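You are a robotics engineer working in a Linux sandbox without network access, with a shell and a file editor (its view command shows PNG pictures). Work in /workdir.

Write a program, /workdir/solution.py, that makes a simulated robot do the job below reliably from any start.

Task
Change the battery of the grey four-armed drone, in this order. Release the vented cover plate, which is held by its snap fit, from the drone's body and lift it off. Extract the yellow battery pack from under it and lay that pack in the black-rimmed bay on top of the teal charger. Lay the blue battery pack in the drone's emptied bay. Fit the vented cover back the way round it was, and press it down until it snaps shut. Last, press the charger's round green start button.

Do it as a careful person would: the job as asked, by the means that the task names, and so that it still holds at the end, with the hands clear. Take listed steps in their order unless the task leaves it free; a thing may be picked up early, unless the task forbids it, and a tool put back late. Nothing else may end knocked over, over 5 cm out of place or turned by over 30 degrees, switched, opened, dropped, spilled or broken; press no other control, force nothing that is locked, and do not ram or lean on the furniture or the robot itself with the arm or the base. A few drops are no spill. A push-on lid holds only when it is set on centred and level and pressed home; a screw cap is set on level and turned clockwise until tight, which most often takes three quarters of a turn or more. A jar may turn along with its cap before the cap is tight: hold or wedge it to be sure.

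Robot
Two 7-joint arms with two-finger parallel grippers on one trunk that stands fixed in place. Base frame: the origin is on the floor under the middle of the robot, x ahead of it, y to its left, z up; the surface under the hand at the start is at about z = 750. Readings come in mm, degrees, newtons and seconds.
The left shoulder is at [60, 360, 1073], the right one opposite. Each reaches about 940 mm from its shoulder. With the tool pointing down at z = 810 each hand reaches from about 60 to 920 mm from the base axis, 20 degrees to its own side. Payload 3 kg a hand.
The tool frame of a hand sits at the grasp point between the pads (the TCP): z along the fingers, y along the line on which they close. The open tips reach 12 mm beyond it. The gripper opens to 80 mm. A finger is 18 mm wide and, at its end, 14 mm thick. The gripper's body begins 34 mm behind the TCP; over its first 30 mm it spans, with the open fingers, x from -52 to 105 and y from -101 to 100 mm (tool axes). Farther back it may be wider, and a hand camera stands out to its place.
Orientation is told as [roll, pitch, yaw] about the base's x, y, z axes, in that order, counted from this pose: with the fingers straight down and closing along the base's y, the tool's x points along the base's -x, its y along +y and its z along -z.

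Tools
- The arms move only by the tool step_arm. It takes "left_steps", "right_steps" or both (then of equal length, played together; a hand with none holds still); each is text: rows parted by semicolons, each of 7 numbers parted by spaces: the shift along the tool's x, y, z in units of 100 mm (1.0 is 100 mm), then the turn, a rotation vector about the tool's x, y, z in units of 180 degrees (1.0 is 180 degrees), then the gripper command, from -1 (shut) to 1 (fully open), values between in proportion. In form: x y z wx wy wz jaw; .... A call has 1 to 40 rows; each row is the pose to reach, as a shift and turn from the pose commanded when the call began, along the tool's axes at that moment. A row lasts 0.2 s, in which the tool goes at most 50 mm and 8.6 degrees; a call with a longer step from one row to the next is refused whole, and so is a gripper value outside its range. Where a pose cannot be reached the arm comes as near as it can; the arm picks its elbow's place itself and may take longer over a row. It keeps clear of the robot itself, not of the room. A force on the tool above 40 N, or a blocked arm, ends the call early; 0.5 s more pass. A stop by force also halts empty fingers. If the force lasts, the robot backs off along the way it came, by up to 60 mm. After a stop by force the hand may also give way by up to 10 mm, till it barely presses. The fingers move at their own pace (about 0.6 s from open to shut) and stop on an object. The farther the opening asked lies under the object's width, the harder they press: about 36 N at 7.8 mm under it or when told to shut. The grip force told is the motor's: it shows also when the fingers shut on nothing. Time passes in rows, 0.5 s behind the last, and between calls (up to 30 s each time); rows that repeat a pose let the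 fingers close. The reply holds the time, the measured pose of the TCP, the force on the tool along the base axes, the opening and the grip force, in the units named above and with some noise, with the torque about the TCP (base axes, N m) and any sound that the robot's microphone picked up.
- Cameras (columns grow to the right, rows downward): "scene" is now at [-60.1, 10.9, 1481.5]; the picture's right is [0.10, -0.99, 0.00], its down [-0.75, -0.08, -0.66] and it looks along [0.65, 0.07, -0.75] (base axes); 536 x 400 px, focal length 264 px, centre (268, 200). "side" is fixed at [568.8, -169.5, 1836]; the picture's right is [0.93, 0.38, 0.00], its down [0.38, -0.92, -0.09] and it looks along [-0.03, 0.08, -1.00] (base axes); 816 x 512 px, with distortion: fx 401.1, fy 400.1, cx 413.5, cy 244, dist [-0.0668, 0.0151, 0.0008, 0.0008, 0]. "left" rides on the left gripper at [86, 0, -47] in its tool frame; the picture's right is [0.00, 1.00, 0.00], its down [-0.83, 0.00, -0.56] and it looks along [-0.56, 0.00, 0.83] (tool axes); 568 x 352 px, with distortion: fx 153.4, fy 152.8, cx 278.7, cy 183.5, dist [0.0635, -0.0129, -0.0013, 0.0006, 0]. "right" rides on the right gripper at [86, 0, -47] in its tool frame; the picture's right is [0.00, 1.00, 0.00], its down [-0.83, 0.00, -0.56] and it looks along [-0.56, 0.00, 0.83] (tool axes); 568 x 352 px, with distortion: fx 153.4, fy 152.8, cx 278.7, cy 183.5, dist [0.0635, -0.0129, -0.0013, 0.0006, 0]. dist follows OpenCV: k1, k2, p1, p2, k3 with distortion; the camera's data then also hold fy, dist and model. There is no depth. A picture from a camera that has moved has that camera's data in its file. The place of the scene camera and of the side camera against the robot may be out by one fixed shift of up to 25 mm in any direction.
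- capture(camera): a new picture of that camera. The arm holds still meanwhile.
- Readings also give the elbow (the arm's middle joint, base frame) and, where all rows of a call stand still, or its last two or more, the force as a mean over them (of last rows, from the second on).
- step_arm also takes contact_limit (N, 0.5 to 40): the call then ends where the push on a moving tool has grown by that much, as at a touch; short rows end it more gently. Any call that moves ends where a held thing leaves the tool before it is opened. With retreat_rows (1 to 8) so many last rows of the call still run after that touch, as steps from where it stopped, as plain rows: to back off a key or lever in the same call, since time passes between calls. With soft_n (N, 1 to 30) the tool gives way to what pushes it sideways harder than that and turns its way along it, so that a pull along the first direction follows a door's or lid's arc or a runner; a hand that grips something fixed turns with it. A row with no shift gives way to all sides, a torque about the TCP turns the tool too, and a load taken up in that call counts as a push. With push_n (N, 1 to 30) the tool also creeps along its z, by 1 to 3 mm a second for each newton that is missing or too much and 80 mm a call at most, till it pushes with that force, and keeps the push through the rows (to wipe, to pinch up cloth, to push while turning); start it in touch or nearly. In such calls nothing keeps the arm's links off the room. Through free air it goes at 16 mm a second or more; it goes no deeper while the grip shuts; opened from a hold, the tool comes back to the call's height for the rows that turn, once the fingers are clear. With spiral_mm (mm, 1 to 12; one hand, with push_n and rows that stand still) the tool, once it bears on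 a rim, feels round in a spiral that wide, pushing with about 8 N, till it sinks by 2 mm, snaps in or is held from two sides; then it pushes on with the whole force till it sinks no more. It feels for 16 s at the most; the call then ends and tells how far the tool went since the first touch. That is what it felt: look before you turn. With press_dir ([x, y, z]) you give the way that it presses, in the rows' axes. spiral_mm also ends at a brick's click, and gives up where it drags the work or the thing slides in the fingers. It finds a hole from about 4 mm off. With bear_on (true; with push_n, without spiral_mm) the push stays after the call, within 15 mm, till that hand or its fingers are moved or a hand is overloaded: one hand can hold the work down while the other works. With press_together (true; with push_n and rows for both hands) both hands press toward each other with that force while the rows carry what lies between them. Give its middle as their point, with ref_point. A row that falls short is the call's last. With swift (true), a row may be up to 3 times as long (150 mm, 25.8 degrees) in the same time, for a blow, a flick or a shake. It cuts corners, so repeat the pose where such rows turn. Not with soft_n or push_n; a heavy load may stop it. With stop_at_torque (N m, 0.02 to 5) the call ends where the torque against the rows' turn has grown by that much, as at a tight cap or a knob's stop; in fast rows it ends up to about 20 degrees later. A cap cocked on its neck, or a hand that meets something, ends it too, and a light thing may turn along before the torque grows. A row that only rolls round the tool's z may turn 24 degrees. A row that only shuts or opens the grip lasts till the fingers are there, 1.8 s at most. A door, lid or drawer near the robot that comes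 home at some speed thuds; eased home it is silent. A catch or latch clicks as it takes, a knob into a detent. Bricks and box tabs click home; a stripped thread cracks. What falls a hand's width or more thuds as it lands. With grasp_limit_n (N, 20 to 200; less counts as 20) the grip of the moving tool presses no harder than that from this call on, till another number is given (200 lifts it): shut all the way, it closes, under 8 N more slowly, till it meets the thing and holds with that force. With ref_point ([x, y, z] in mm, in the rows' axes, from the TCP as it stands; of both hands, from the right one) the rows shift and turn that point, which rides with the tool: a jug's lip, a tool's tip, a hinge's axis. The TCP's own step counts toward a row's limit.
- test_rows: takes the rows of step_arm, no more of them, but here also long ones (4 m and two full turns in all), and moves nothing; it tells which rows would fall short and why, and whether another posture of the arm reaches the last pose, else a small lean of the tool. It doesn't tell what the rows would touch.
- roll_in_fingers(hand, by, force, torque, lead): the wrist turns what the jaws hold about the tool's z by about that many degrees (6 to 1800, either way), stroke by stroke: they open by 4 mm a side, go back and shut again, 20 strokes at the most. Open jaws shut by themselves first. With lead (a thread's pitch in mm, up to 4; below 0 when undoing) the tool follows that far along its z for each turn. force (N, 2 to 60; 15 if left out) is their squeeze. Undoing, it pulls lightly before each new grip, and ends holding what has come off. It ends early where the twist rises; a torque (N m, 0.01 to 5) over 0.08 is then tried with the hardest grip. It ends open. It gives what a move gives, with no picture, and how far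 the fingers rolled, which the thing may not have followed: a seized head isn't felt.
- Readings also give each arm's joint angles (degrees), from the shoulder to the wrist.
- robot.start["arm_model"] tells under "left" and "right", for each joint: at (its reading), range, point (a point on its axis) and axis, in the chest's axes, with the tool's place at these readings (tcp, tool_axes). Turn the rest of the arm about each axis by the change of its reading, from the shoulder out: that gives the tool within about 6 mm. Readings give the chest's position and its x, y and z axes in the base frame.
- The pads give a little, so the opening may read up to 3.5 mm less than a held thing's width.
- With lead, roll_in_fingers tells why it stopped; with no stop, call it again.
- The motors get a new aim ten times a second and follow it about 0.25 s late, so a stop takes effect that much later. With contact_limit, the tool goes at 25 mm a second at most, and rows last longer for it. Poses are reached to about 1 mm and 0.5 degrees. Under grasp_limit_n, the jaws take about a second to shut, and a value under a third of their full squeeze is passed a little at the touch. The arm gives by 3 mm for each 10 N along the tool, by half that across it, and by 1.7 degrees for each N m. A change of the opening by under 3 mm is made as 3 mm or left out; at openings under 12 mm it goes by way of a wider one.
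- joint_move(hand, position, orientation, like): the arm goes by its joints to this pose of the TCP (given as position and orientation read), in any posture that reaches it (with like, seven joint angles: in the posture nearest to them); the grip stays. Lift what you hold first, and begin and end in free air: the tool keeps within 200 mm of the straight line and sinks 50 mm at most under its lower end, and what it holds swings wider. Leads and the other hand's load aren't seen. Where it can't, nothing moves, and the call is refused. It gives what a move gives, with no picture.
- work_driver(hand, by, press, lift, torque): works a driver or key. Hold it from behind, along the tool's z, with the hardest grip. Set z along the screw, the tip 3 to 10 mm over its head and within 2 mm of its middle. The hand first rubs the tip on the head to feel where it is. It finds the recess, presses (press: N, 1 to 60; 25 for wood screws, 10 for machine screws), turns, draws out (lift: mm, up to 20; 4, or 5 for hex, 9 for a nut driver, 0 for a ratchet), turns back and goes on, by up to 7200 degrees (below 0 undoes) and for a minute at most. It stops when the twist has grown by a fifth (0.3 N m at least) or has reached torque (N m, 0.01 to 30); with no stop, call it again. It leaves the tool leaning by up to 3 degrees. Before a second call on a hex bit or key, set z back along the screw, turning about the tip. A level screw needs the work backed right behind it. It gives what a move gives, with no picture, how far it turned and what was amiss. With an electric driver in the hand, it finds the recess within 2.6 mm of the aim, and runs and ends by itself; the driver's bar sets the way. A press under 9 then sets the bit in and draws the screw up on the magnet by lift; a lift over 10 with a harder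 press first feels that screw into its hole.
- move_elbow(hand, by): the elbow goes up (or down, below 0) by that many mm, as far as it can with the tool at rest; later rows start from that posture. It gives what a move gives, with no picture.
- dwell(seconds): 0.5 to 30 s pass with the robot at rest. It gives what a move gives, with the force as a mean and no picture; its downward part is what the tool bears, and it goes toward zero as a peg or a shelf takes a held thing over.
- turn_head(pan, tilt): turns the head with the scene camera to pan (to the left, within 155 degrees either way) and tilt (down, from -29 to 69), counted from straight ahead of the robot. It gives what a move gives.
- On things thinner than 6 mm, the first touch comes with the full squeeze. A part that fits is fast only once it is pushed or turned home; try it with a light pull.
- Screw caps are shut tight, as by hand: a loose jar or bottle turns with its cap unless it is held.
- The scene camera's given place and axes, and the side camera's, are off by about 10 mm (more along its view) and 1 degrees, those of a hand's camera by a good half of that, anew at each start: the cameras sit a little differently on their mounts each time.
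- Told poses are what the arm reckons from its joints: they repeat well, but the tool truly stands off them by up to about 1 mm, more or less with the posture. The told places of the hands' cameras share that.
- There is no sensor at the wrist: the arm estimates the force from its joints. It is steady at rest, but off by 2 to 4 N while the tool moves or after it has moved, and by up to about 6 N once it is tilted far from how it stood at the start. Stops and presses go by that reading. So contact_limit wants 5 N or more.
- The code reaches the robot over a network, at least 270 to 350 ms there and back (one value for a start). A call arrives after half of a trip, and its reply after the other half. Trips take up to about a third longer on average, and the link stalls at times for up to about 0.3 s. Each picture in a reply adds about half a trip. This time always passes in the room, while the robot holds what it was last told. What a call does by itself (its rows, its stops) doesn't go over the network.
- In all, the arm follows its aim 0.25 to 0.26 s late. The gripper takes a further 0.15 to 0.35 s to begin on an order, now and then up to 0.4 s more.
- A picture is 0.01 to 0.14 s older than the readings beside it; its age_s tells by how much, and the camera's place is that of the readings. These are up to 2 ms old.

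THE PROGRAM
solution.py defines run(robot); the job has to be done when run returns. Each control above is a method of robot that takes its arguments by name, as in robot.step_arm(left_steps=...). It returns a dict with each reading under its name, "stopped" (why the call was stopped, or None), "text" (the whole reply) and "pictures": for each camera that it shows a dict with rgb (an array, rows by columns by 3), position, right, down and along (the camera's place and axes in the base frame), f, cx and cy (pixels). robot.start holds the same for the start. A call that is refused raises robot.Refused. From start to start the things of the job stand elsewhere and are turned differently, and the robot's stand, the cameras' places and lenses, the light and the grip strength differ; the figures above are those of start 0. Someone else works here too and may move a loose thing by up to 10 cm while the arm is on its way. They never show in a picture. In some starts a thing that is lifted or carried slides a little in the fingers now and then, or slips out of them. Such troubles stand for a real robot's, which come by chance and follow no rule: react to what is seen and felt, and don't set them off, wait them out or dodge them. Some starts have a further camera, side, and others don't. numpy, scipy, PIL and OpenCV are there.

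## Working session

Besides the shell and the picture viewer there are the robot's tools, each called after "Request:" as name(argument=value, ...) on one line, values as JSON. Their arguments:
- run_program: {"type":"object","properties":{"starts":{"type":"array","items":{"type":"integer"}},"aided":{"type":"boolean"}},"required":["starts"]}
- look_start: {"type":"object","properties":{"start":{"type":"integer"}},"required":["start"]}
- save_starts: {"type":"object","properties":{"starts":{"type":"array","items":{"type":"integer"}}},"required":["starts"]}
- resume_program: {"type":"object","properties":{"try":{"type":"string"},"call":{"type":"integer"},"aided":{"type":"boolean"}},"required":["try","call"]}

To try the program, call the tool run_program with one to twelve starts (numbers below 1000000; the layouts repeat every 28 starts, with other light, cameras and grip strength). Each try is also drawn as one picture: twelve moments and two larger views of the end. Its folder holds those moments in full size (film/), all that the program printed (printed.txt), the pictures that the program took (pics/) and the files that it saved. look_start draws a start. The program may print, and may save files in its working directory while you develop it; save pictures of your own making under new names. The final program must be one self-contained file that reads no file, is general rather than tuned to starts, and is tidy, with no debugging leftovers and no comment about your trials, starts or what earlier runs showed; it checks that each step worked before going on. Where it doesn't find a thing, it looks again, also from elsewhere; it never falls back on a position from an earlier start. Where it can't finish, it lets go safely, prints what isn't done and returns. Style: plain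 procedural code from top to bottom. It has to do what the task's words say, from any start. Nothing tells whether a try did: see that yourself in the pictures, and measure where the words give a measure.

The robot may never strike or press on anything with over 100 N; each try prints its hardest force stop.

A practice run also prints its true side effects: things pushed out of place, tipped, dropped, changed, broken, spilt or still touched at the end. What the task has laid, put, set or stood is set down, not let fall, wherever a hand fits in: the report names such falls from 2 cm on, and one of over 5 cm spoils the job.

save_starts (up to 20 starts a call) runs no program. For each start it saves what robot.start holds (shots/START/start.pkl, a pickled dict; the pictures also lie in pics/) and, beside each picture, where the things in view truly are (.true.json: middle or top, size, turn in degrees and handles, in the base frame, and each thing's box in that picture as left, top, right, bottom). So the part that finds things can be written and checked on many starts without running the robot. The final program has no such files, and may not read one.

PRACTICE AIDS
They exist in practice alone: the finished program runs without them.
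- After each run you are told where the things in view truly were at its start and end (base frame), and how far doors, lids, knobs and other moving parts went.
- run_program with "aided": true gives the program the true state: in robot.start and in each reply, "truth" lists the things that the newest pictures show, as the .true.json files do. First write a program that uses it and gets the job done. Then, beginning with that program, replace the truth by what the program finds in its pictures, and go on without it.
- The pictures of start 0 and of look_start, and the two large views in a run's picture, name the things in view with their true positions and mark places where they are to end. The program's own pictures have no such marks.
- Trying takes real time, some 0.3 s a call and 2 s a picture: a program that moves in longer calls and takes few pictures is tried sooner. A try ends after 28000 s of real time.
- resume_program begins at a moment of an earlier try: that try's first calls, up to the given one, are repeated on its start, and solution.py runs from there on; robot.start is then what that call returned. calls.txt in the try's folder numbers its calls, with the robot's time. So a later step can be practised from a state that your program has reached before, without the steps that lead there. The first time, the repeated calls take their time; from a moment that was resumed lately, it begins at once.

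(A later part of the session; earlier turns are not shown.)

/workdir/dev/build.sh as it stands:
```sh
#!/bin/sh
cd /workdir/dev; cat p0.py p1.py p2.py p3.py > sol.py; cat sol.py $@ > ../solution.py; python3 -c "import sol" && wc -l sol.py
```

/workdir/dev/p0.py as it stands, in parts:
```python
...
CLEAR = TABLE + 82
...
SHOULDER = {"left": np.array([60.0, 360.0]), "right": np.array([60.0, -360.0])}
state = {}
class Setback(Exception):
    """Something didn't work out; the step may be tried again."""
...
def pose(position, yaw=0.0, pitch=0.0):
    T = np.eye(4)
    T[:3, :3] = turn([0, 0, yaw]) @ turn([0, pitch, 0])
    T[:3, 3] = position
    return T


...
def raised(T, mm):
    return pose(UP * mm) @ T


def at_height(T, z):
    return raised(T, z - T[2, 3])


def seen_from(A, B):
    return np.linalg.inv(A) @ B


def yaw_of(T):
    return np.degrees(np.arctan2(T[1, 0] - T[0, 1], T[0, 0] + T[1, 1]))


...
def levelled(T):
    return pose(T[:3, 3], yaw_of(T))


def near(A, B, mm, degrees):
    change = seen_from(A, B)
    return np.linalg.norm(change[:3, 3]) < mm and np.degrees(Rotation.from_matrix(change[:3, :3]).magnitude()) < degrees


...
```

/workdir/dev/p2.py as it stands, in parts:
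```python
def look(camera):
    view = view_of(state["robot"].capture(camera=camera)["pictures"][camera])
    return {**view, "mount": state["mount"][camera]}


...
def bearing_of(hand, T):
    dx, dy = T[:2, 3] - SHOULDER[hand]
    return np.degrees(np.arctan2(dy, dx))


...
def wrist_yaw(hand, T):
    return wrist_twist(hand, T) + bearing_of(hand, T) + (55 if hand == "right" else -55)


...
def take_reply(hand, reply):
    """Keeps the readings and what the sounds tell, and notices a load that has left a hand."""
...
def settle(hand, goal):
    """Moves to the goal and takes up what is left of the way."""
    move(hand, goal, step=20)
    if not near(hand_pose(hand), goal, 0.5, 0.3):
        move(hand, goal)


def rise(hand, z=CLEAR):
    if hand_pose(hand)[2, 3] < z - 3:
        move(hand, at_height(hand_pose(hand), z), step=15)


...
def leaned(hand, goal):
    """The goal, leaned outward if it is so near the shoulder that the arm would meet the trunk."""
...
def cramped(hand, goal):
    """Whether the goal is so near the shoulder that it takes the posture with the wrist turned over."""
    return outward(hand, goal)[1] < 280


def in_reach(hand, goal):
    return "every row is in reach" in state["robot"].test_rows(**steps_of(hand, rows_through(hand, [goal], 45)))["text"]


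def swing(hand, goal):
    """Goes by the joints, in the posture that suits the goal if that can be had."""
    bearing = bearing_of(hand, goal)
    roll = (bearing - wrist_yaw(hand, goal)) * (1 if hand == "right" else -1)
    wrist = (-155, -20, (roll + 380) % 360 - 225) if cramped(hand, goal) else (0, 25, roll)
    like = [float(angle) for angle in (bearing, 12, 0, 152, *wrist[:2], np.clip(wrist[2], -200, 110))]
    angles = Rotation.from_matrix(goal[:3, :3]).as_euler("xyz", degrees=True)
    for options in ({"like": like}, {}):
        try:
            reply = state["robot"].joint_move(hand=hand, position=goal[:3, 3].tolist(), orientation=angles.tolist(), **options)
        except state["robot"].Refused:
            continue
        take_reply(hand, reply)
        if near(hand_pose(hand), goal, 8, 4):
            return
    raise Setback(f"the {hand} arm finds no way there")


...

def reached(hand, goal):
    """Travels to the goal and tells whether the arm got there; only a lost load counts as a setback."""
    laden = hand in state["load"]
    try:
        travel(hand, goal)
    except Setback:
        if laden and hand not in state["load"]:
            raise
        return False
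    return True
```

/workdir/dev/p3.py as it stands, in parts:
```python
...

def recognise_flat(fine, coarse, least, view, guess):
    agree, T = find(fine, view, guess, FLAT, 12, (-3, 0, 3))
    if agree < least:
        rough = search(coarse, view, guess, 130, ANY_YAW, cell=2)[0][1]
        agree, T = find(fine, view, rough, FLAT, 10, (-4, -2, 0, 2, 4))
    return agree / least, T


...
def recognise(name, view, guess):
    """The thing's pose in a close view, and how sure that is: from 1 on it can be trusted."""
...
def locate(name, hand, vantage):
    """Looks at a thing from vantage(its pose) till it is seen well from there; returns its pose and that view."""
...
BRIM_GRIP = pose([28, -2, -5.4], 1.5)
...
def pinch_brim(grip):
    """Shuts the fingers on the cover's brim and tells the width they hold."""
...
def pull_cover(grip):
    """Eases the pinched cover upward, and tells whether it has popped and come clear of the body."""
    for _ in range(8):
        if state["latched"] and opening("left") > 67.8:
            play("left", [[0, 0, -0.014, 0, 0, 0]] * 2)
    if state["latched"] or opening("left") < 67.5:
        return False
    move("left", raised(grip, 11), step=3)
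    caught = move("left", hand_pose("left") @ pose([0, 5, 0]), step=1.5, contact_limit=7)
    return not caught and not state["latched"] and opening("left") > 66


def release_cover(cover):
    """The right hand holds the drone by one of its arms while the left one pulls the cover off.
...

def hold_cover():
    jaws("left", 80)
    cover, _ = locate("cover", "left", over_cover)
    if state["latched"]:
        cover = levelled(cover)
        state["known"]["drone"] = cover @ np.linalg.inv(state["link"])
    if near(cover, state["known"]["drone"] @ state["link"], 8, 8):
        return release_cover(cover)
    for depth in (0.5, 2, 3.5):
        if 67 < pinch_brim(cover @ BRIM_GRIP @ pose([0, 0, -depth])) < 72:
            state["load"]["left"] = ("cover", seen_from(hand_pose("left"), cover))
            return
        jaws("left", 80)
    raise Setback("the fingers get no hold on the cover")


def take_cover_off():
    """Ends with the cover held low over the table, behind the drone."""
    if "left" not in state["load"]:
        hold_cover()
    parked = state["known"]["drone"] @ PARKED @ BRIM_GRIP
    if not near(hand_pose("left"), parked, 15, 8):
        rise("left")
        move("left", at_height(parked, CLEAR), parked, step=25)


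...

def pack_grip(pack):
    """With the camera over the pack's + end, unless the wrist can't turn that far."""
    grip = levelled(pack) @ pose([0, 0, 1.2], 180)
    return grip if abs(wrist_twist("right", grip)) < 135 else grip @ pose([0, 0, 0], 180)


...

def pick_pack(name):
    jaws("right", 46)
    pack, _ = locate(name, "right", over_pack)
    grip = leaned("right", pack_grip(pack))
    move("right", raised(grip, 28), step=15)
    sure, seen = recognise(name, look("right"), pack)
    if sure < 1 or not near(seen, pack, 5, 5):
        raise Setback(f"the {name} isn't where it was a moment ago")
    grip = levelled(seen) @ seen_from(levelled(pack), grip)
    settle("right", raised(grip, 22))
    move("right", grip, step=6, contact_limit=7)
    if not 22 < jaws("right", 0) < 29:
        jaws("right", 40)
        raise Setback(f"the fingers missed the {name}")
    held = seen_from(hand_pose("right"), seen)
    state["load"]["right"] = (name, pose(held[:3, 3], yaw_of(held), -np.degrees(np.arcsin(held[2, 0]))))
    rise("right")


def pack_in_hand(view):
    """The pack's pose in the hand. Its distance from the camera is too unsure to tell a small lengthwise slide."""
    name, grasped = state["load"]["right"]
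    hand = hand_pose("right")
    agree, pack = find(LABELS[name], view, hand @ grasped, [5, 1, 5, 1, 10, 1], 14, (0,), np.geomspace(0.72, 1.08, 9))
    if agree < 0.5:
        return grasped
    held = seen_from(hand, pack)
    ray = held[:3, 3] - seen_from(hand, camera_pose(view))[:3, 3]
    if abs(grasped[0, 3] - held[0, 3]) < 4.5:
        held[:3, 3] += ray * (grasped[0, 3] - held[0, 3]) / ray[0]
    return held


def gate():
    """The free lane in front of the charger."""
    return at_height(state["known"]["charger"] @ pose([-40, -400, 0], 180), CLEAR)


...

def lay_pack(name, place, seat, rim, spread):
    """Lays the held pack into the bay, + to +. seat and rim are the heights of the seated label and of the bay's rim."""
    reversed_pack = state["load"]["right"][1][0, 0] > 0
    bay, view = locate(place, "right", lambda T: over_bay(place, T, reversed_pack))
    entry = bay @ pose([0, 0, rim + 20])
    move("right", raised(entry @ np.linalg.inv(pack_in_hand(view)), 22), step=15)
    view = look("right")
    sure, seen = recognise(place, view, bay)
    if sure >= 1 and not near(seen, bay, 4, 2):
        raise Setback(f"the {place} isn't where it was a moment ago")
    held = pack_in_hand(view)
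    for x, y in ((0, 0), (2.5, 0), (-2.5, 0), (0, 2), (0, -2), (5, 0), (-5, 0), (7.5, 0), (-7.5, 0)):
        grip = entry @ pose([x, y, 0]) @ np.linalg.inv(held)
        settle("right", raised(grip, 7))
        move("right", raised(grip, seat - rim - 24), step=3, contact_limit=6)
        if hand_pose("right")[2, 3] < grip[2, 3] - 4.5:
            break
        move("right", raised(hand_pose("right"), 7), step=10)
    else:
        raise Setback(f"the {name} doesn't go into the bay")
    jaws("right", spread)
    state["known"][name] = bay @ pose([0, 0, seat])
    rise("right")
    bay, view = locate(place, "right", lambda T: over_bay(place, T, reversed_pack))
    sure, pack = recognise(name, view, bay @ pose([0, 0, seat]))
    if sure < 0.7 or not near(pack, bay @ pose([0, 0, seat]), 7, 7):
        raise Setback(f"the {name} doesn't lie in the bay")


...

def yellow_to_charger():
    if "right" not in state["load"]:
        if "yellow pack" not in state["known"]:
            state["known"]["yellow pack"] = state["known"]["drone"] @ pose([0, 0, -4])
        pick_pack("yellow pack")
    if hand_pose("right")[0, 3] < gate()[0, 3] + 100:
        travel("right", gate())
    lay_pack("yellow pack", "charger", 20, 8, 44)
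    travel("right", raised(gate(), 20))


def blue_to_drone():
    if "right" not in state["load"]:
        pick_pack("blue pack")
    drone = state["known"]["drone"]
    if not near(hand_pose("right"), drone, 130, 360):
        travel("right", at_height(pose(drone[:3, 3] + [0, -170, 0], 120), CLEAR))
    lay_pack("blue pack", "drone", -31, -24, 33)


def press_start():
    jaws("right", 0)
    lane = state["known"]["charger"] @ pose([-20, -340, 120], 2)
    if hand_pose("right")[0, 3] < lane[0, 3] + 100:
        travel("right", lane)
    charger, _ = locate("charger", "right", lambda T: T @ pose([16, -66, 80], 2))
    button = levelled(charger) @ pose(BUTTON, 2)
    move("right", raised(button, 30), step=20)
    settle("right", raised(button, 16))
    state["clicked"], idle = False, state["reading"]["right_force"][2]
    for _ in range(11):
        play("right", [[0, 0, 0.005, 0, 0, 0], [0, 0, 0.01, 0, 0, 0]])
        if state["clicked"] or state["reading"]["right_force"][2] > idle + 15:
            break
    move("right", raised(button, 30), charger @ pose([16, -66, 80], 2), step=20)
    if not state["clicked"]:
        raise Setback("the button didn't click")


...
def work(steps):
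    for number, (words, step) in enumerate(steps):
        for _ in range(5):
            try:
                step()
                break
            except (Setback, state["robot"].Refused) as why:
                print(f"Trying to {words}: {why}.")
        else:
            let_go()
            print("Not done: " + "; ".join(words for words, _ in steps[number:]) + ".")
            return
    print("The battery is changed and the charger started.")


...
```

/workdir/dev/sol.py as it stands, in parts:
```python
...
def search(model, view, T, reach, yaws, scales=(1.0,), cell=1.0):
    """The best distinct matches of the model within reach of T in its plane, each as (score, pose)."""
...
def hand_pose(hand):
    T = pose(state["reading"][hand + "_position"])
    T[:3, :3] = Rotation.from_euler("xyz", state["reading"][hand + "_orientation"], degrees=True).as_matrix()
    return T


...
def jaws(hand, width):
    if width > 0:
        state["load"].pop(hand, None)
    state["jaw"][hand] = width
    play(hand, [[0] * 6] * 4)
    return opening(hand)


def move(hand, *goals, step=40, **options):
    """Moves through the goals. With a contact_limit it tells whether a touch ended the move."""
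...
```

```bash
cd /workdir/dev; cat > c.py <<'E'
"""c.py run start from [count]: compact notes"""
import sys,re
L=open('/workdir/runs/%s_start%s/notes.txt'%tuple(sys.argv[1:3])).read().split('\n')
i=next(k for k,l in enumerate(L) if re.search(sys.argv[3],l)); n=int(sys.argv[4]) if len(sys.argv)>4 else 40
J='j' in sys.argv[5:]; last={}
for l in L[i:i+n]:
    m=re.match(r'(\d+) (\d+)s (\w+) (\w)\w+ (\[.*?\]) (\[.*?\]) F(\[.*?\]) o(\S+) j(\[.*?\]) (.*)',l)
    if m:
        p,o,F=(eval(m.group(k)) for k in (5,6,7))
        print(m.group(1),m.group(4).upper()+('' if m.group(3)=='step_' else ' '+m.group(3)),'%.0f %.0f %.1f|%.0f %.0f %.0f'%(*p,*o),'F%.0f,%.0f,%.0f'%tuple(F) if max(map(abs,F))>3.5 else '','o'+m.group(8),m.group(9).replace(' ','') if J else '',re.sub(r'stopped in row \d+ \(\w+ hand\): the ','',m.group(10))[:28].strip())
    elif ' capture ' in l:
        head=' '.join(l.split()[:4]).replace('capture ',''); out=''
        for nm,v in re.findall(r'(yellow|blue ba|vented|drone b) ?(\[.*?\] \S+ t\S+)',l):
            if last.get(nm)!=v: out+=' '+nm[0]+v.replace(' ','',2).replace('None','')
            last[nm]=v
        print(head+out)
    else: print(re.sub(r'\s+',' ',l).replace('hand would fall short','').replace('recognise','')[:150 if 'test' in l else 90])
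E
python3 c.py 026 3 "== release" 88 | tail -n +7
```

```text
39 R 496 68 832.0|0 -20 143  o56.0  
40 L 357 142 812.9|0 -0 -101  o80.0  
41 L 357 142 799.8|0 -0 -101  o80.0  
42 L 357 142 800.1|-0 0 -100  o68.2  
43 L 357 142 799.4|-0 0 -100  o80.0  
44 L 357 142 812.1|0 0 -101  o80.0  
45 L 357 142 798.6|0 0 -100  o80.0  
46 L 357 142 799.0|-0 0 -100  o68.8  pop
47 R 481 81 776.7|0 -20 144  o56.0  snap
48 R 481 80 776.2|0 -20 144  o31.8  pop
49 L 356 141 807.6|-0 0 -100  o68.8  
50 L 361 141 807.6|0 0 -101  o68.8  
51 R 482 80 776.5|0 -20 144  o55.8  
52 R 500 66 842.2|0 -20 144  o55.8  
53 R 436 -150 873.6|0 0 100  o55.8  
54 L 361 140 832.5|0 0 -101  o68.8  
55 L 368 279 832.2|0 0 -100  o8.8  held thing left the tool; t
!! the cover slipped out of the fingers
== release the cover and lift it off @55
56 L 368 279 832.2|0 0 -100  o80.0  
58 L 368 279 832.2|0 0 -101  o80.0  
59 left #11 y[365,171,790] -89 t0 d[364,171,753] -101 t v[379,256,784] -94 t23
 (cover) -> 1.63 [ 374.5 258.6 792.7 5.1 -22.8 -106.7] 10.4s
61 L 365 232 831.9|0 0 -104  o80.0  
62 left #12
 (cover) -> 1.57 [ 374.5 258.5 792.6 5. -23.1 -106.7] 0.6s
63 L 366 238 811.0|4 -24 -105  o80.0  
64 L 365 236 805.3|4 -24 -105  o80.0  force on the tool changed b
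65 L 366 236 809.0|4 -23 -105 F-2,3,10 o58.2  
66 L 366 237 810.5|4 -24 -105  o80.0  
67 L 364 235 805.0|4 -23 -105  o80.0  
68 L 365 237 808.8|4 -23 -105  o80.0  
69 L 365 236 804.6|4 -24 -105  o80.0  force on the tool changed b
70 L 366 236 807.9|5 -23 -105 F-2,3,9 o59.2  
71 L 366 237 809.6|5 -23 -105  o79.6  
72 L 364 235 803.7|4 -23 -105 F2,3,5 o79.6  
73 L 365 236 807.7|5 -23 -105  o79.6  
74 L 365 235 803.7|4 -23 -105  o79.6  force on the tool changed b
75 L 366 236 807.4|4 -23 -105 F-1,3,10 o60.0  
76 L 366 237 809.8|5 -23 -105  o80.0  
!! the fingers get no hold on the cover
== release the cover and lift it off @76
77 L 366 237 809.9|5 -23 -105  o80.0  
78 L 365 235 826.2|5 -23 -105  o80.0  
80 L 365 232 831.8|-0 0 -104  o80.0  
81 left #13 y[366,173,790] -87 t0 d[365,172,753] -98 t v[379,255,784] -95 t23
 (cover) -> 1.60 [ 374.2 257.9 793.2 6.7 -22.8 -107.9] 0.5s
82 L 365 237 810.7|6 -23 -106  o80.0  
83 L 364 237 811.8|6 -23 -106  o80.0  
84 L 364 235 805.4|6 -23 -106  o80.0  force on the tool changed b
85 L 364 236 808.9|6 -22 -106 F0,3,9 o58.4  
86 L 364 236 811.2|6 -22 -106  o80.0  
87 L 364 235 805.0|6 -23 -106  o80.0  
88 L 364 236 808.7|6 -23 -106  o80.0  
89 L 364 235 804.3|6 -23 -106  o80.0  force on the tool changed b
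90 L 365 236 808.0|6 -23 -106 F-1,4,10 o59.6  
91 L 365 236 807.8|6 -23 -106  o80.0  
92 L 364 234 805.2|6 -23 -106  o80.0  
93 L 364 236 808.3|6 -23 -106  o80.0  
94 L 364 235 803.9|6 -23 -106  o80.0  force on the tool changed b
95 L 365 236 807.7|6 -23 -106 F-1,6,8 o60.0  
96 L 365 236 807.3|6 -23 -106  o79.6  
!! the fingers get no hold on the cover
== release the cover and lift it off @96
97 L 365 236 807.3|6 -23 -106  o79.6  
98 L 364 234 829.0|6 -23 -106  o79.6  
100 L 364 232 832.4|-0 -0 -105  o79.6  
101 left #14 y[369,174,790] -85 t0 d[367,174,753] -95 t v[379,256,785] -97 t24
 (cover) -> 1.60 [ 374.7 258.6 793. 8.6 -22.6 -110.1] 0.6s
102 L 364 238 810.5|8 -23 -109  o79.6  
103 L 364 239 810.6|8 -23 -108  o79.6  
104 L 363 236 804.7|8 -23 -108  o79.6  force on the tool changed b
105 L 364 237 808.1|8 -22 -108 F-2,6,9 o59.2  
106 L 364 237 808.1|8 -22 -108  o80.0  
107 L 364 237 806.9|8 -23 -109  o80.0  
108 L 363 237 809.1|8 -23 -109  o80.0  
109 L 363 236 804.8|8 -23 -109  o80.0  force on the tool changed b
110 L 364 237 808.3|8 -23 -108 F-1,4,9 o59.2  
111 L 364 237 808.4|8 -23 -108  o80.0  
112 L 363 236 804.7|8 -23 -108  o80.0  
113 L 364 237 808.1|8 -23 -108  o80.0  
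114 L 363 236 804.5|8 -23 -108  o80.0  force on the tool changed b
```

```bash
cd /workdir/dev; python3 c.py 026 17 "== lay the yellow" 128 | grep -v "^[0-9]* L"; echo; python3 c.py 026 14 "== lay the blue" 26
```

```text
== lay the yellow pack in the charger @58
59 R 434 -151 874.0|0 0 100  o45.9  
61 R 364 168 840.9|0 0 77  o45.9  
62 right #11 y[364,169,790] -90 t0 b[293,-195,760] -27 t0 v[384,392,804] -91 t1
 (yellow pack) -> 1.27 [363.4 168.6 800.3 0. -0. -90.7] 0.4s
63 R 364 169 829.4|0 -0 89  o45.9  
64 right #12
 (yellow pack) -> 1.47 [363.5 168.8 800.3 -0. -0. -90.9] 0.3s
65 R 364 168 823.5|0 0 89  o45.9  
66 R 363 169 823.8|-0 0 89  o45.9  
67 R 364 168 801.1|0 -0 89  o45.9  
68 R 364 168 801.1|0 -0 89  o25.2  
69 R 364 168 832.1|0 -0 89  o25.2  
71 R 377 -34 833.5|0 -0 89  o0.0  held thing left the tool; t
!! the yellow pack slipped out of the fingers
== lay the yellow pack in the charger @71
72 R 377 -34 833.6|0 -0 89  o45.8  
74 R 377 -33 831.9|0 0 89  o45.8  
75 right #13 y[360,11,760] -102 t0 v[384,393,804] -91 t1
 (yellow pack) -> 1.28 [ 360.2 10.2 770.3 -0. -0. -102.4] 1.7s
77 R 360 10 831.8|0 0 78  o45.8  
78 right #14
 (yellow pack) -> 1.47 [ 359.9 10.1 770.3 -0. -0. -102.3] 0.2s
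79 R 359 10 799.8|0 0 78  o45.8  
80 right #15
 (yellow pack) -> 1.47 [ 359.9 10.3 770.3 -0. -0. -102.2] 0.3s
81 R 360 11 793.4|-0 -1 78  o45.8  
82 R 360 10 793.1|0 0 78  o45.8  
83 R 360 10 772.0|0 0 78  o45.8  
84 R 360 10 772.0|0 0 78  o25.2  
85 R 360 10 832.3|0 0 78  o25.2  
87 R 369 -79 832.0|-0 0 82  o0.0  held thing left the tool; t
!! the yellow pack slipped out of the fingers
== lay the yellow pack in the charger @87
88 R 369 -79 832.0|-0 0 82  o46.0  
90 R 369 -78 832.0|0 -0 81  o46.0  
91 right #16 y[365,-34,760] -100 t0
 (yellow pack) -> 1.45 [ 365.1 -34.4 770.3 -0. -0. -100.6] 2.2s
93 R 365 -35 831.8|-0 0 79  o46.0  
94 right #17
 (yellow pack) -> 1.47 [ 364.8 -34.1 770.3 -0. -0. -100.3] 0.5s
95 R 365 -33 799.3|0 -0 80  o46.0  
96 right #18
 (yellow pack) -> 1.46 [ 364.8 -34.2 770.3 -0. -0. -100.5] 0.2s
97 R 365 -35 794.4|0 -0 80  o46.0  
98 R 365 -34 792.8|0 -0 80  o46.0  
99 R 365 -34 772.1|-0 -0 80  o46.0  
100 R 365 -34 772.1|-0 -0 80 F-2,1,4 o25.2  
101 R 365 -34 831.1|-0 -0 80  o25.2  
103 R 394 -275 833.0|0 0 90  o25.2  
105 R 763 -275 854.3|-0 -0 90  o25.2  
106 right #19 y[763,-275,842] -90 t0 d[364,170,753] -103 t
 (charger) -> 1.17 [ 810.5 -344.6 780.6 -0.1 -0. -90.2] 2.3s
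108 R 782 -305 856.4|0 0 90  o25.2  
109 right #20 y[781,-305,844] -90 t1
 (charger) -> 1.40 [ 810.7 -344.7 780.1 -0.1 -0.1 -90.4] 0.5s
 pack_in_hand() -> [ 0.2 0.7 -2.2 -0.5 -0.5 179.9] 0.4s
110 R 811 -345 831.8|-0 -0 90  o25.2  
111 right #21 y[811,-344,820] -90 t0
 (charger) -> 1.07 [ 812. -345.6 778.1 -0.1 -0.1 -91.6] 2.0s
 pack_in_hand() -> [ 0.2 -0.1 -1.9 -0.4 -0.6 179.8] 0.2s
112 R 812 -345 817.7|-0 -1 90  o25.2  
113 R 810 -345 816.0|-0 -1 90  o25.2  
114 R 811 -344 801.5|-0 -0 90 F-2,0,5 o25.2  
115 R 811 -344 801.6|-0 -0 90  o44.2  
116 R 810 -344 828.5|-0 -0 90  o44.2  
117 R 810 -344 832.0|-0 -0 90  o44.2  
119 R 782 -304 855.0|0 0 89  o44.2  
120 right #22 y[811,-344,790] -90 t0
 (charger) -> 1.19 [ 810.9 -346.9 780.5 -0.1 -0.1 -90.3] 0.5s
 (yellow pack) -> 1.27 [ 810.8 -344.7 800.2 0. -0. -90.3] 0.3s
122 R 411 -306 852.0|0 0 90  o44.2  
== lay the blue pack in the drone @122
123 R 411 -306 852.2|0 0 90  o44.2  
124 scene #23
 spot(blue pack) -> [ 274. -182. 770. 0. 0. -30.] 1.9s
125 R 411 -305 856.5|0 0 90  o44.2  
126 R joint 274 -182 857.1|2 -1 150  o44.2  
127 R 274 -182 831.9|3 -1 150  o44.2  
128 right #24 b[329,-120,760] -21 t0
 (blue pack) -> 1.32 [ 327.6 -124.8 770.2 0. -0. -21.6] 2.0s
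130 R 328 -125 832.4|0 0 159  o44.2  
131 right #25 b[335,-109,760] -21 t0
 (blue pack) -> 1.45 [ 334.4 -109.9 770.2 -0. -0. -21. ] 2.3s
132 R 334 -109 799.9|-0 -0 159  o44.2  
133 right #26
 (blue pack) -> 1.45 [ 333.9 -109.3 770.2 -0. -0. -21.1] 0.3s
134 R 334 -110 793.5|0 0 159  o44.2  
135 R 334 -109 793.8|0 0 159  o44.2  
136 R 334 -109 771.0|0 0 159  o44.2  
137 R 334 -109 771.4|0 -0 158  o25.2  
138 R 334 -109 832.0|0 -0 158  o0.0  held thing left the tool; t
!! the blue pack slipped out of the fingers
== lay the blue pack in the drone @138
139 R 334 -109 832.2|0 -0 158  o45.8  
141 R 335 -110 832.1|-0 0 159  o45.8  
142 right #27 b[334,-114,760] -22 t0
 (blue pack) -> 1.47 [ 333. -114.2 770.2 -0. -0. -22.1] 0.2s
143 R 332 -114 799.0|-0 -0 158  o45.8  
144 right #28
 (blue pack) -> 1.44 [ 332.9 -114.1 770.2 -0. -0. -22.2] 0.5s
145 R 333 -114 792.9|0 -0 158  o45.8  
146 R 333 -115 794.4|-0 0 158  o45.8  
147 R 333 -114 770.6|-0 -0 158  o45.8  
148 R 333 -114 770.9|-0 -0 158  o25.2  
149 R 332 -114 831.7|-0 -0 158  o25.2  
150 R 332 -114 856.7|-0 -0 158  o25.2  
151 REFUSED joint_move it found no way there; nothing moved
152 REFUSED joint_move it found no way there; nothing moved
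!! the right arm finds no way there
== lay the blue pack in the drone @152
153 REFUSED joint_move it found no way there; nothing moved
154 REFUSED joint_move it found no way there; nothing moved
!! the right arm finds no way there
== lay the blue pack in the drone @154
155 REFUSED joint_move it found no way there; nothing moved
156 REFUSED joint_move it found no way there; nothing moved
!! the right arm finds no way there
== lay the blue pack in the drone @156
157 REFUSED joint_move it found no way there; nothing moved
158 REFUSED joint_move it found no way there; nothing moved
!! the right arm finds no way there
160 R 334 -114 833.3|0 0 158  o25.2  
161 R 334 -113 770.9|0 -0 158  o25.2  force on the tool changed b
162 R 333 -113 769.7|0 -0 158  o37.2  
163 R 332 -115 860.5|-0 0 158  o37.2  

== lay the blue pack in the drone @90
91 R 462 -356 852.9|-0 0 90  o44.3  
92 scene #19 y[862,-394,790] -90 t0 b[408,-334,760] -150 t0 d[413,119,753] -102 t v[434,343,804] -91 t0
 spot(blue pack) -> [ 416. -348. 770. 0. 0. -150.] 1.7s
94 R 416 -348 832.6|-0 0 30  o44.3  
95 right #20
 (blue pack) -> 1.47 [ 409. -334.9 769.7 -0. -0. -149.9] 1.9s
96 R 409 -335 798.2|-0 0 30  o44.3  
97 right #21 v[434,343,803] -91 t0
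 (blue pack) -> 1.47 [ 408.8 -334.8 769.7 -0. -0. -150. ] 0.2s
98 R 408 -335 793.4|0 0 30  o44.3  
99 R 408 -335 793.4|0 0 30  o44.3  
100 R 409 -335 770.1|0 0 30  o44.3  
101 R 409 -335 770.4|0 -0 30  o25.2  
102 R 409 -335 831.6|0 -0 30 F-1,-1,-4 o25.2  
104 R 414 -136 831.6|0 0 93  o0.0  held thing left the tool; t
!! the blue pack slipped out of the fingers
== lay the blue pack in the drone @104
105 R 414 -136 831.7|0 0 93  o46.0  
107 R 414 -137 831.8|0 0 93  o46.0  
108 right #22 b[413,-177,760] -100 t0 v[434,343,804] -91 t0
 (blue pack) -> 1.27 [ 414.2 -178. 769.7 -0. -0. -99.6] 3.8s
110 R 414 -178 831.6|0 -0 80  o46.0  
111 right #23
 (blue pack) -> 1.41 [ 414.2 -178.1 769.7 -0. 0. -99.5] 0.2s
112 R 414 -178 799.3|-0 0 81  o46.0  
```

```bash
cd /workdir/dev; python3 c.py 026 3 "== lay the blue" 24 j; python3 c.py 026 13 "== lay the blue" 34 j | grep -v "^ "; python3 c.py 026 17 "^12[3-9] " 3 j;  python3 c.py 026 17 "^150 " 1 j; sed -n '/^16[0-9] /p' ../runs/026_start17/calls.txt | head -0; grep -E "^ *15[12] " ../runs/026_start17/calls.txt | cut -c1-300
```

```text
== lay the blue pack in the drone @159
160 R 413 -309 852.2|-0 -0 91  o47.2 [-56,-8,70,163,23,21,-98] 
161 scene #22 y[812,-343,790] -90 t0 b[232,-300,760] 2 t0 d[371,176,753] -90 t v[381,395,799] -92 t12
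 spot(blue pack) -> [ 226. -314. 770. 0. 0. 0.] 1.9s
162 R 413 -310 857.3|-0 -0 91  o47.2 [-53,-10,68,163,26,22,-100] 
163 R joint 226 -314 857.4|4 -14 180  o47.2 [72,11,-61,157,-164,-32,-5] 
164 R 226 -314 834.4|4 -14 180  o47.2 [63,16,-55,157,-155,-29,-14] 
165 right #23
 (blue pack) -> 1.47 [ 232.4 -300.2 769.9 -0. -0. 2.5] 0.4s
166 R 232 -300 801.1|4 -13 -178  o47.2 [55,21,-44,156,-146,-24,-24] 
167 right #24
 (blue pack) -> 1.47 [ 232.5 -300. 769.9 -0. -0. 2.7] 0.3s
168 R 233 -300 794.8|4 -13 -177  o47.2 [52,22,-43,156,-144,-24,-27] 
169 R 233 -300 796.0|4 -12 -178  o47.2 [54,22,-43,156,-145,-23,-26] 
170 R 233 -300 772.7|4 -13 -178  o47.2 [45,26,-36,156,-139,-20,-32] 
171 R 233 -300 773.0|4 -13 -178  o25.6 [45,26,-36,156,-139,-20,-32] 
172 R 232 -301 832.1|4 -13 -178  o25.6 [65,16,-53,156,-154,-29,-15] 
173 R 232 -300 857.6|4 -13 -178  o25.6 [74,11,-60,156,-163,-32,-4] 
174 REFUSED joint_move it found no way there; nothing moved
175 REFUSED joint_move it found no way there; nothing moved
!! the right arm finds no way there
== lay the blue pack in the drone @175
176 REFUSED joint_move it found no way there; nothing moved
177 REFUSED joint_move it found no way there; nothing moved
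== lay the blue pack in the drone @100
101 R 412 -351 852.8|0 0 90  o44.4 [-73,-21,86,161,48,28,-122] 
102 scene #18 y[812,-393,790] -90 t0 b[368,-227,760] 112 t0 d[364,119,753] -102 t v[382,348,804] -90 t0
104 R 384 -210 832.3|-0 0 110  o44.4 [-64,-19,100,160,51,24,-120] 
105 right #19
106 R 369 -225 799.4|0 -0 110  o44.4 [-81,-19,120,160,62,19,-131] 
107 right #20
108 R 366 -225 792.8|-0 0 112  o44.4 [-84,-20,123,160,66,18,-135] 
109 R 368 -225 793.8|0 -0 112  o44.4 [-83,-20,123,160,64,19,-134] 
110 R 367 -225 771.4|-0 0 111  o44.4 [-90,-25,132,157,76,19,-142] 
111 R 367 -225 771.4|-0 0 111  o25.5 [-90,-25,132,157,76,19,-142] 
112 R 368 -226 832.2|-0 0 111  o25.5 [-56,-14,92,164,45,20,-119] 
114 R 362 -47 831.2|-0 0 120  o25.5 [-65,-24,118,146,47,29,-107] 
116 R 358 97 845.7|0 -0 -102  o25.5 [-106,-21,163,128,10,31,-208] 
117 right #21 b[359,96,833] -102 t0
118 R 364 120 823.3|1 -1 -102  o25.5 [-105,-27,164,122,12,31,-207] 
119 right #22 b[365,120,812] -102 t1
120 R 362 122 818.4|1 -1 -102  o25.5 [-105,-28,164,122,12,31,-207] SHORT
!! the right arm can't reach that far
== lay the blue pack in the drone @120
121 R 362 122 831.9|1 -1 -102  o25.5 [-105,-26,163,122,11,32,-207] 
123 R 358 97 846.1|0 0 -102  o25.5 [-105,-21,162,128,11,31,-209] 
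124 right #23 b[359,97,834] -102 t0
125 R 363 122 824.3|0 -0 -102  o25.5 [-105,-27,163,122,13,31,-209] 
126 right #24 b[364,121,813] -102 t1
123 R 411 -306 852.2|0 0 90  o44.2 [-47,-6,60,163,16,20,-92] 
124 scene #23 y[811,-344,790] -90 t0 b[293,-195,760] -27 t0 d[364,170,753] -103 t v[384,393,804] -91 t1
 spot(blue pack) -> [ 274. -182. 770. 0. 0. -30.] 1.9s
150 R 332 -114 856.7|-0 -0 158  o25.2 [62,20,-25,129,-163,-33,46] 
151 235.9 s test_rows
152 237.1 s step_arm
```

```bash
cd /workdir/dev; cat > x1.py <<'E'

def experiment():
    R=state['robot']; j0=list(state['reading']['right_joint angles']); T0=hand_pose('right')
    def jm(T,like):
        ang=Rotation.from_matrix(T[:3,:3]).as_euler('xyz',degrees=True).tolist()
        try:
            r=R.joint_move(hand='right',position=T[:3,3].tolist(),orientation=ang,**({'like':[float(x) for x in like]} if like is not None else {}))
        except R.Refused as e: print('  no',T[:3,3],round(yaw_of(T)),like); return False
        state['reading']=r; print('  OK',T[:3,3],round(yaw_of(T)),like,r['right_joint angles'],r['t']); return True
    for T,like in ((pose([365,0,857],120),[50,12,0,152,0,25,-70]),(pose([413,-250,857],180),[17,12,0,152,0,25,-163]),(pose([413,-250,857],90),[17,12,0,152,0,25,-73]),(pose([413,-250,900],20),[17,12,0,152,0,25,-3]),
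          (pose([413,-310,857],90),[-53,-10,68,163,26,22,-100]),(pose([400,-250,857],90),[70,10,-60,160,-20,20,-70]),(pose([450,-220,857],20),[70,10,-60,150,-20,20,0]),(pose([365,0,857],50),[70,20,-30,130,-20,30,0])):
        if jm(T,like):
            if not jm(T0,j0): break
E
python3 res.py 026_start3 175 x1.py
```

```text
992 sol.py
[0, 3, 32, 55, 76, 96, 116, 128, 159, 175, 177, 179, 181]
```

Request:
resume_program(try="026_start3", call=173)

```text
start 3: the program ran to its end; ended at 294 s after 8 calls; force stops 0; side effects: drone frame/cap is still touched; pack is still touched; picture: runs/027_start3/film.png
truly, at the start (base frame, mm): drone frame middle [365.0, 187.0, 780.0], turned -90.0 degrees; yellow battery pack middle [365.0, 169.0, 790.0], turned -90.0 degrees; charger bay top [812.0, -344.0, 780.0], turned -90.0 degrees; blue battery pack middle [232.0, -300.0, 760.0], turned 2.0 degrees; drone battery bay top [365.0, 169.0, 753.0], turned -102.0 degrees; charger start button middle [746.0, -420.0, 782.0], slid to -0.0 (shut 0.0, open 2.0); right alt key middle [567.0, 98.0, 755.0], slid to -0.0 (shut 0.0, open 1.0); comma key middle [584.0, 122.0, 756.0], slid to -0.0 (shut 0.0, open 1.0); dot key middle [585.0, 104.0, 756.0], slid to -0.0 (shut 0.0, open 1.0); letter m key middle [584.0, 140.0, 756.0], slid to -0.0 (shut 0.0, open 1.0); menu key middle [568.0, 73.0, 755.0], slid to -0.0 (shut 0.0, open 1.0); space key middle [565.0, 167.0, 755.0], slid to -0.0 (shut 0.0, open 1.0); slash key middle [586.0, 85.0, 756.0], slid to -0.0 (shut 0.0, open 1.0); letter n key middle [583.0, 159.0, 756.0], slid to -0.0 (shut 0.0, open 1.0); letter l key middle [603.0, 113.0, 757.0], slid to -0.0 (shut 0.0, open 1.0); letter k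 key middle [602.0, 132.0, 757.0], slid to -0.0 (shut 0.0, open 1.0)
truly, at the end (base frame, mm): drone frame middle [367.0, 193.0, 780.0], turned -77.0 degrees; yellow battery pack middle [812.0, -343.0, 790.0], turned -90.0 degrees; charger bay top [812.0, -344.0, 780.0], turned -90.0 degrees; blue battery pack middle [232.0, -301.0, 844.0], turned 2.0 degrees; drone battery bay top [371.0, 176.0, 753.0], turned -90.0 degrees; charger start button middle [746.0, -420.0, 782.0], slid to -0.0 (shut 0.0, open 2.0); vented cover middle [381.0, 395.0, 799.0], turned -92.0 degrees; spare drone shell middle [422.0, 489.0, 765.0], turned -90.0 degrees; red printed clip middle [430.0, 485.0, 763.0], turned -90.0 degrees; grey printed clip middle [414.0, 503.0, 762.0], turned -90.0 degrees; printed socket block middle [398.0, 515.0, 767.0], turned -90.0 degrees; plastic spatula middle [278.0, 522.0, 761.0], turned 91.0 degrees; nylon belt pouch middle [526.0, 435.0, 766.0], turned -56.0 degrees; small screwdriver middle [366.0, 526.0, 754.0], turned -103.0 degrees; pouch flap middle [568.0, 372.0, 769.0], turned to -0.0 degrees (shut 93.0, open 0.0); jumper wire bag middle [517.0, 503.0, 751.0], turned -90.0 degrees
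truly, parts that move: charger start button slides from 0 (shut) to 2 (open) mm: -0 at the start, -0 to -0 on the way, -0 at the end; right alt key slides from 0 (shut) to 1 (open) mm: -0 at the start, -0 to -0 on the way, -0 at the end; comma key slides from 0 (shut) to 1 (open) mm: -0 at the start, -0 to -0 on the way, -0 at the end; dot key slides from 0 (shut) to 1 (open) mm: -0 at the start, -0 to -0 on the way, -0 at the end; letter m key slides from 0 (shut) to 1 (open) mm: -0 at the start, -0 to -0 on the way, -0 at the end; menu key slides from 0 (shut) to 1 (open) mm: -0 at the start, -0 to -0 on the way, -0 at the end; space key slides from 0 (shut) to 1 (open) mm: -0 at the start, -0 to -0 on the way, -0 at the end; slash key slides from 0 (shut) to 1 (open) mm: -0 at the start, -0 to -0 on the way, -0 at the end
  no [365.   0. 857.] 120 [50, 12, 0, 152, 0, 25, -70]
  no [ 413. -250.  857.] 180 [17, 12, 0, 152, 0, 25, -163]
  no [ 413. -250.  857.] 90 [17, 12, 0, 152, 0, 25, -73]
  no [ 413. -250.  900.] 20 [17, 12, 0, 152, 0, 25, -3]
  no [ 413. -310.  857.] 90 [-53, -10, 68, 163, 26, 22, -100]
  no [ 400. -250.  857.] 90 [70, 10, -60, 160, -20, 20, -70]
  no [ 450. -220.  857.] 20 [70, 10, -60, 150, -20, 20, 0]
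  no [365.   0. 857.] 50 [70, 20, -30, 130, -20, 30, 0]
```

```bash
cd /workdir/dev; cat > x1.py <<'E'

def experiment():
    R=state['robot']; j0=list(state['reading']['right_joint angles']); T0=hand_pose('right')
    def jm(T,like):
        ang=Rotation.from_matrix(T[:3,:3]).as_euler('xyz',degrees=True).tolist()
        try:
            r=R.joint_move(hand='right',position=T[:3,3].tolist(),orientation=ang,**({'like':[float(x) for x in like]} if like is not None else {}))
        except R.Refused as e: print('  no',T[:3,3],round(yaw_of(T)),like,str(e)[:90]); return False
        state['reading']=r; print('  OK',T[:3,3],round(yaw_of(T)),like,r['right_joint angles'],r['t']); return True
    jm(raised(T0,-15),j0)
    move('right',pose([300,-280,835],182)); print(state['reading']['right_joint angles'])
    A=(pose([413,-250,857],180),[17,12,0,152,0,25,-163]); B=(pose([413,-310,857],90),[-53,-10,68,163,26,22,-100])
    if jm(*A) or jm(*B): return
    move('right',pose([300,-280,800],182)); print(state['reading']['right_joint angles'])
    if jm(*A) or jm(*B): return
    move('right',pose([300,-280,771],182),contact_limit=7); jaws('right',46); move('right',pose([300,-280,835],182)); print(state['reading']['right_joint angles'])
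    if jm(*A) or jm(*B): return
E
python3 res.py 026_start3 175 x1.py
```

```text
992 sol.py
[0, 3, 32, 55, 76, 96, 116, 128, 159, 175, 177, 179, 181]
```

Request:
resume_program(try="026_start3", call=173)

```text
start 3: the program ran to its end; ended at 306 s after 11 calls; force stops 0; side effects: drone frame/cap is still touched; picture: runs/028_start3/film.png
truly, at the start (base frame, mm): drone frame middle [365.0, 187.0, 780.0], turned -90.0 degrees; yellow battery pack middle [365.0, 169.0, 790.0], turned -90.0 degrees; charger bay top [812.0, -344.0, 780.0], turned -90.0 degrees; blue battery pack middle [232.0, -300.0, 760.0], turned 2.0 degrees; drone battery bay top [365.0, 169.0, 753.0], turned -102.0 degrees; charger start button middle [746.0, -420.0, 782.0], slid to -0.0 (shut 0.0, open 2.0); right alt key middle [567.0, 98.0, 755.0], slid to -0.0 (shut 0.0, open 1.0); comma key middle [584.0, 122.0, 756.0], slid to -0.0 (shut 0.0, open 1.0); dot key middle [585.0, 104.0, 756.0], slid to -0.0 (shut 0.0, open 1.0); letter m key middle [584.0, 140.0, 756.0], slid to -0.0 (shut 0.0, open 1.0); menu key middle [568.0, 73.0, 755.0], slid to -0.0 (shut 0.0, open 1.0); space key middle [565.0, 167.0, 755.0], slid to -0.0 (shut 0.0, open 1.0); slash key middle [586.0, 85.0, 756.0], slid to -0.0 (shut 0.0, open 1.0); letter n key middle [583.0, 159.0, 756.0], slid to -0.0 (shut 0.0, open 1.0); letter l key middle [603.0, 113.0, 757.0], slid to -0.0 (shut 0.0, open 1.0); letter k key middle [602.0, 132.0, 757.0], slid to -0.0 (shut 0.0, open 1.0)
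truly, at the end (base frame, mm): drone frame middle [367.0, 193.0, 780.0], turned -77.0 degrees; yellow battery pack middle [812.0, -343.0, 790.0], turned -90.0 degrees; charger bay top [812.0, -344.0, 780.0], turned -90.0 degrees; blue battery pack middle [304.0, -279.0, 760.0], turned 1.0 degrees; drone battery bay top [371.0, 176.0, 753.0], turned -90.0 degrees; charger start button middle [746.0, -420.0, 782.0], slid to -0.0 (shut 0.0, open 2.0); vented cover middle [381.0, 395.0, 799.0], turned -92.0 degrees; spare drone shell middle [422.0, 489.0, 765.0], turned -90.0 degrees; brushless motor middle [498.0, -332.0, 762.0], turned -70.0 degrees; plastic spatula middle [278.0, 522.0, 761.0], turned 91.0 degrees; nylon belt pouch middle [526.0, 435.0, 766.0], turned -56.0 degrees; brushless motor middle [512.0, -381.0, 762.0], turned -25.0 degrees; brushless motor middle [549.0, -334.0, 762.0], turned 60.0 degrees; pouch flap middle [568.0, 372.0, 769.0], turned to -0.0 degrees (shut 93.0, open 0.0); jumper wire bag middle [517.0, 503.0, 751.0], turned -90.0 degrees; left control key middle [560.0, 287.0, 755.0], slid to -0.0 (shut 0.0, open 1.0)
truly, parts that move: charger start button slides from 0 (shut) to 2 (open) mm: -0 at the start, -0 to -0 on the way, -0 at the end; right alt key slides from 0 (shut) to 1 (open) mm: -0 at the start, -0 to -0 on the way, -0 at the end; comma key slides from 0 (shut) to 1 (open) mm: -0 at the start, -0 to -0 on the way, -0 at the end; dot key slides from 0 (shut) to 1 (open) mm: -0 at the start, -0 to -0 on the way, -0 at the end; letter m key slides from 0 (shut) to 1 (open) mm: -0 at the start, -0 to -0 on the way, -0 at the end; menu key slides from 0 (shut) to 1 (open) mm: -0 at the start, -0 to -0 on the way, -0 at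 the end; space key slides from 0 (shut) to 1 (open) mm: -0 at the start, -0 to -0 on the way, -0 at the end; slash key slides from 0 (shut) to 1 (open) mm: -0 at the start, -0 to -0 on the way, -0 at the end
  OK [ 232.3 -300.3  842.6] -177 [74.3, 11.5, -60.6, 156.2, -163.4, -32.5, -4.7] [69.1, 14.7, -56.8, 156.4, -158.4, -30.5, -10.9] 292.5
[63.6, 12.7, -53.2, 152.6, -152.3, -22.3, -17.1]
  no [ 413. -250.  857.] 180 [17, 12, 0, 152, 0, 25, -163] it found no way there; nothing moved
  no [ 413. -310.  857.] 90 [-53, -10, 68, 163, 26, 22, -100] it found no way there; nothing moved
[47.1, 16.7, -39.6, 154.4, -139.2, -16.1, -33.2]
  no [ 413. -250.  857.] 180 [17, 12, 0, 152, 0, 25, -163] it found no way there; nothing moved
  no [ 413. -310.  857.] 90 [-53, -10, 68, 163, 26, 22, -100] it found no way there; nothing moved
[64.8, 12.9, -55.0, 153.0, -151.0, -22.1, -18.8]
  OK [ 413. -250.  857.] 180 [17, 12, 0, 152, 0, 25, -163] [19.7, -2.9, -2.5, 161.7, -0.7, 21.1, -162.0] 305.6
```

```bash
cd /workdir/dev; python3 - <<'E'
p2=open('p2.py').read()
i=p2.index('def swing'); j=p2.index('def reached')
p2=p2[:i]+'''def turned_over(hand):
    return abs(state["reading"][hand + "_joint angles"][4]) > 110


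def posture_suits(hand, goal):
    joints = state["reading"][hand + "_joint angles"]
    return turned_over(hand) == cramped(hand, goal) and abs(joints[2]) < 158 and -205 < joints[6] < 115


def swing(hand, goal):
    """Goes by the joints, in the posture that suits the goal if that can be had; tells whether it got there."""
    bearing = bearing_of(hand, goal)
    roll = (bearing - wrist_yaw(hand, goal)) * (1 if hand == "right" else -1)
    wrist = (-155, -20, (roll + 380) % 360 - 225) if cramped(hand, goal) else (0, 25, roll)
    like = [float(angle) for angle in (bearing, 12, 0, 152, *wrist[:2], np.clip(wrist[2], -200, 110))]
    angles = Rotation.from_matrix(goal[:3, :3]).as_euler("xyz", degrees=True)
    for options in ({"like": like}, {}):
        with suppress(state["robot"].Refused):
            take_reply(hand, state["robot"].joint_move(hand=hand, position=goal[:3, 3].tolist(), orientation=angles.tolist(), **options))
            return near(hand_pose(hand), goal, 8, 4)
    return False


def travel(hand, goal):
    """Goes to the goal over the top of the things on the table."""
    rise(hand)
    over = at_height(goal, max(goal[2, 3], CLEAR))
    straight = in_reach(hand, over)
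    if not (straight and posture_suits(hand, goal)):
        if in_reach(hand, at_height(hand_pose(hand), CLEAR + 25)):
            rise(hand, CLEAR + 25)
        if not swing(hand, at_height(goal, max(goal[2, 3], CLEAR + 25))) and not straight:
            raise Setback(f"the {hand} arm finds no way there")
    if not near(hand_pose(hand), over, 3, 2):
        move(hand, over, step=30 if hand in state["load"] else 45)
    if goal[2, 3] < CLEAR - 3:
        move(hand, goal, step=15)


'''+p2[j:]
open('p2.py','w').write(p2)

p3=open('p3.py').read()
def swap(a,b,new):
    global p3
    i=p3.index(a); j=p3.index(b,i); p3=p3[:i]+new+p3[j:]
swap('def hold_cover','def take_cover_off','''def grip_cover(cover):
    """Takes up the loose cover. Where the drone is in the fingers' way, it draws the cover clear of it instead."""
    for depth in (0.5, 2):
        jaws("left", 80)
        if 67 < pinch_brim(cover @ BRIM_GRIP @ pose([0, 0, -depth])) < 73:
            state["load"]["left"] = ("cover", seen_from(hand_pose("left"), cover))
            return
    drone = state["known"]["drone"]
    away = (cover - drone @ pose([30, 0, 0]))[:3, 3] * (1, 1, 0)
    if np.linalg.norm(away) < 190:
        shift = pose(away * 50 / np.linalg.norm(away))
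        move("left", raised(hand_pose("left"), 4), shift @ raised(hand_pose("left"), 4), step=6, contact_limit=12)
        state["known"]["cover"] = shift @ cover
    raise Setback("the fingers got no firm hold on the cover")


def hold_cover():
    jaws("left", 80)
    cover, _ = locate("cover", "left", over_cover)
    if state["latched"]:
        cover = levelled(cover)
        state["known"]["drone"] = cover @ np.linalg.inv(state["link"])
    if near(cover, state["known"]["drone"] @ state["link"], 8, 8):
        release_cover(cover)
    else:
        grip_cover(cover)


''')
swap('def pick_pack','def pack_in_hand','''def pick_pack(name, pack):
    grip = leaned("right", pack_grip(pack))
    move("right", raised(grip, 28), step=15)
    sure, seen = recognise(name, look("right"), pack)
    if sure < 1 or not near(seen, pack, 5, 5):
        raise Setback(f"the {name} isn't where it was a moment ago")
    grip = levelled(seen) @ seen_from(levelled(pack), grip)
    settle("right", raised(grip, 22))
    move("right", grip, step=6, contact_limit=7)
    if not 22 < jaws("right", 0) < 29:
        jaws("right", 40)
        raise Setback(f"the fingers missed the {name}")
    state["load"]["right"] = (name, seen_from(hand_pose("right"), seen))


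def shift_pack_outward(name):
    """The wrist can only turn back with an empty hand, so the pack is set down where the usual posture reaches it."""
    grip = hand_pose("right")
    bearing = np.clip(bearing_of("right", grip), 10, 45)
    there = pose([*SHOULDER["right"], 0], bearing) @ pose([345, 0, state["table"] + 20], yaw_of(grip) - bearing)
    goal = np.r_[np.c_[grip[:3, :3], there[:3, 3]], grip[3:]]
    move("right", raised(grip, 12), raised(goal, 14), step=20)
    move("right", raised(goal, -1), step=3, contact_limit=6)
    state["known"][name] = levelled(hand_pose("right") @ state["load"]["right"][1])
    jaws("right", 46)


def fetch_pack(name):
    """Takes the pack up from wherever it lies, unless that is its place already; tells whether the hand has it."""
    while "right" not in state["load"]:
        jaws("right", 46)
        pack, _ = locate(name, "right", over_pack)
        place, seat, *_ = HOMES[name]
        if near(pack, state["known"][place] @ pose([0, 0, seat]), 7, 7):
            return False
        pick_pack(name, pack)
        if turned_over("right") and cramped("right", pack):
            shift_pack_outward(name)
    rise("right")
    return True


''')
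p3=p3.replace('''def pack_grip(pack):''','''# Each pack's new place, the heights there of its seated label and of the bay's rim, and how far the fingers may open.
HOMES = {"yellow pack": ("charger", 20, 8, 44), "blue pack": ("drone", -31, -24, 33)}


def pack_grip(pack):''')
p3=p3.replace('''def lay_pack(name, place, seat, rim, spread):
    """Lays the held pack into the bay, + to +. seat and rim are the heights of the seated label and of the bay's rim."""
''','''def lay_pack(name):
    """Lays the held pack into its bay, + to +."""
    place, seat, rim, spread = HOMES[name]
''')
p3=p3.replace('np.linalg.inv(pack_in_hand(view)), 22), step=15)','np.linalg.inv(pack_in_hand(view)), 18), step=15)')
swap('def yellow_to_charger','def press_start','''def yellow_to_charger():
    state["known"].setdefault("yellow pack", state["known"]["drone"] @ pose([0, 0, -4]))
    if fetch_pack("yellow pack"):
        if hand_pose("right")[0, 3] < gate()[0, 3] + 100:
            travel("right", gate())
        lay_pack("yellow pack")
    travel("right", raised(gate(), 20))


def blue_to_drone():
    if fetch_pack("blue pack"):
        drone = state["known"]["drone"]
        if not near(hand_pose("right"), drone, 130, 360):
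            travel("right", at_height(pose(drone[:3, 3] + [0, -170, 0], 120), CLEAR))
        lay_pack("blue pack")


''')
p3=p3.replace('''        for _ in range(5):
            try:
                step()''','''        for _ in range(8):
            try:
                step()''')
p3=p3.replace('''    goal = np.r_[np.c_[grip[:3, :3], there[:3, 3]], grip[3:]]
''','''    goal = pose(there[:3, 3] - grip[:3, 3]) @ grip
''').replace('''pose([345, 0, state["table"] + 20], yaw_of(grip) - bearing)''','''pose([345, 0, state["table"] + 20])''')
open('p3.py','w').write(p3)
E
./build.sh dbg.py
```

```text
1035 sol.py
```

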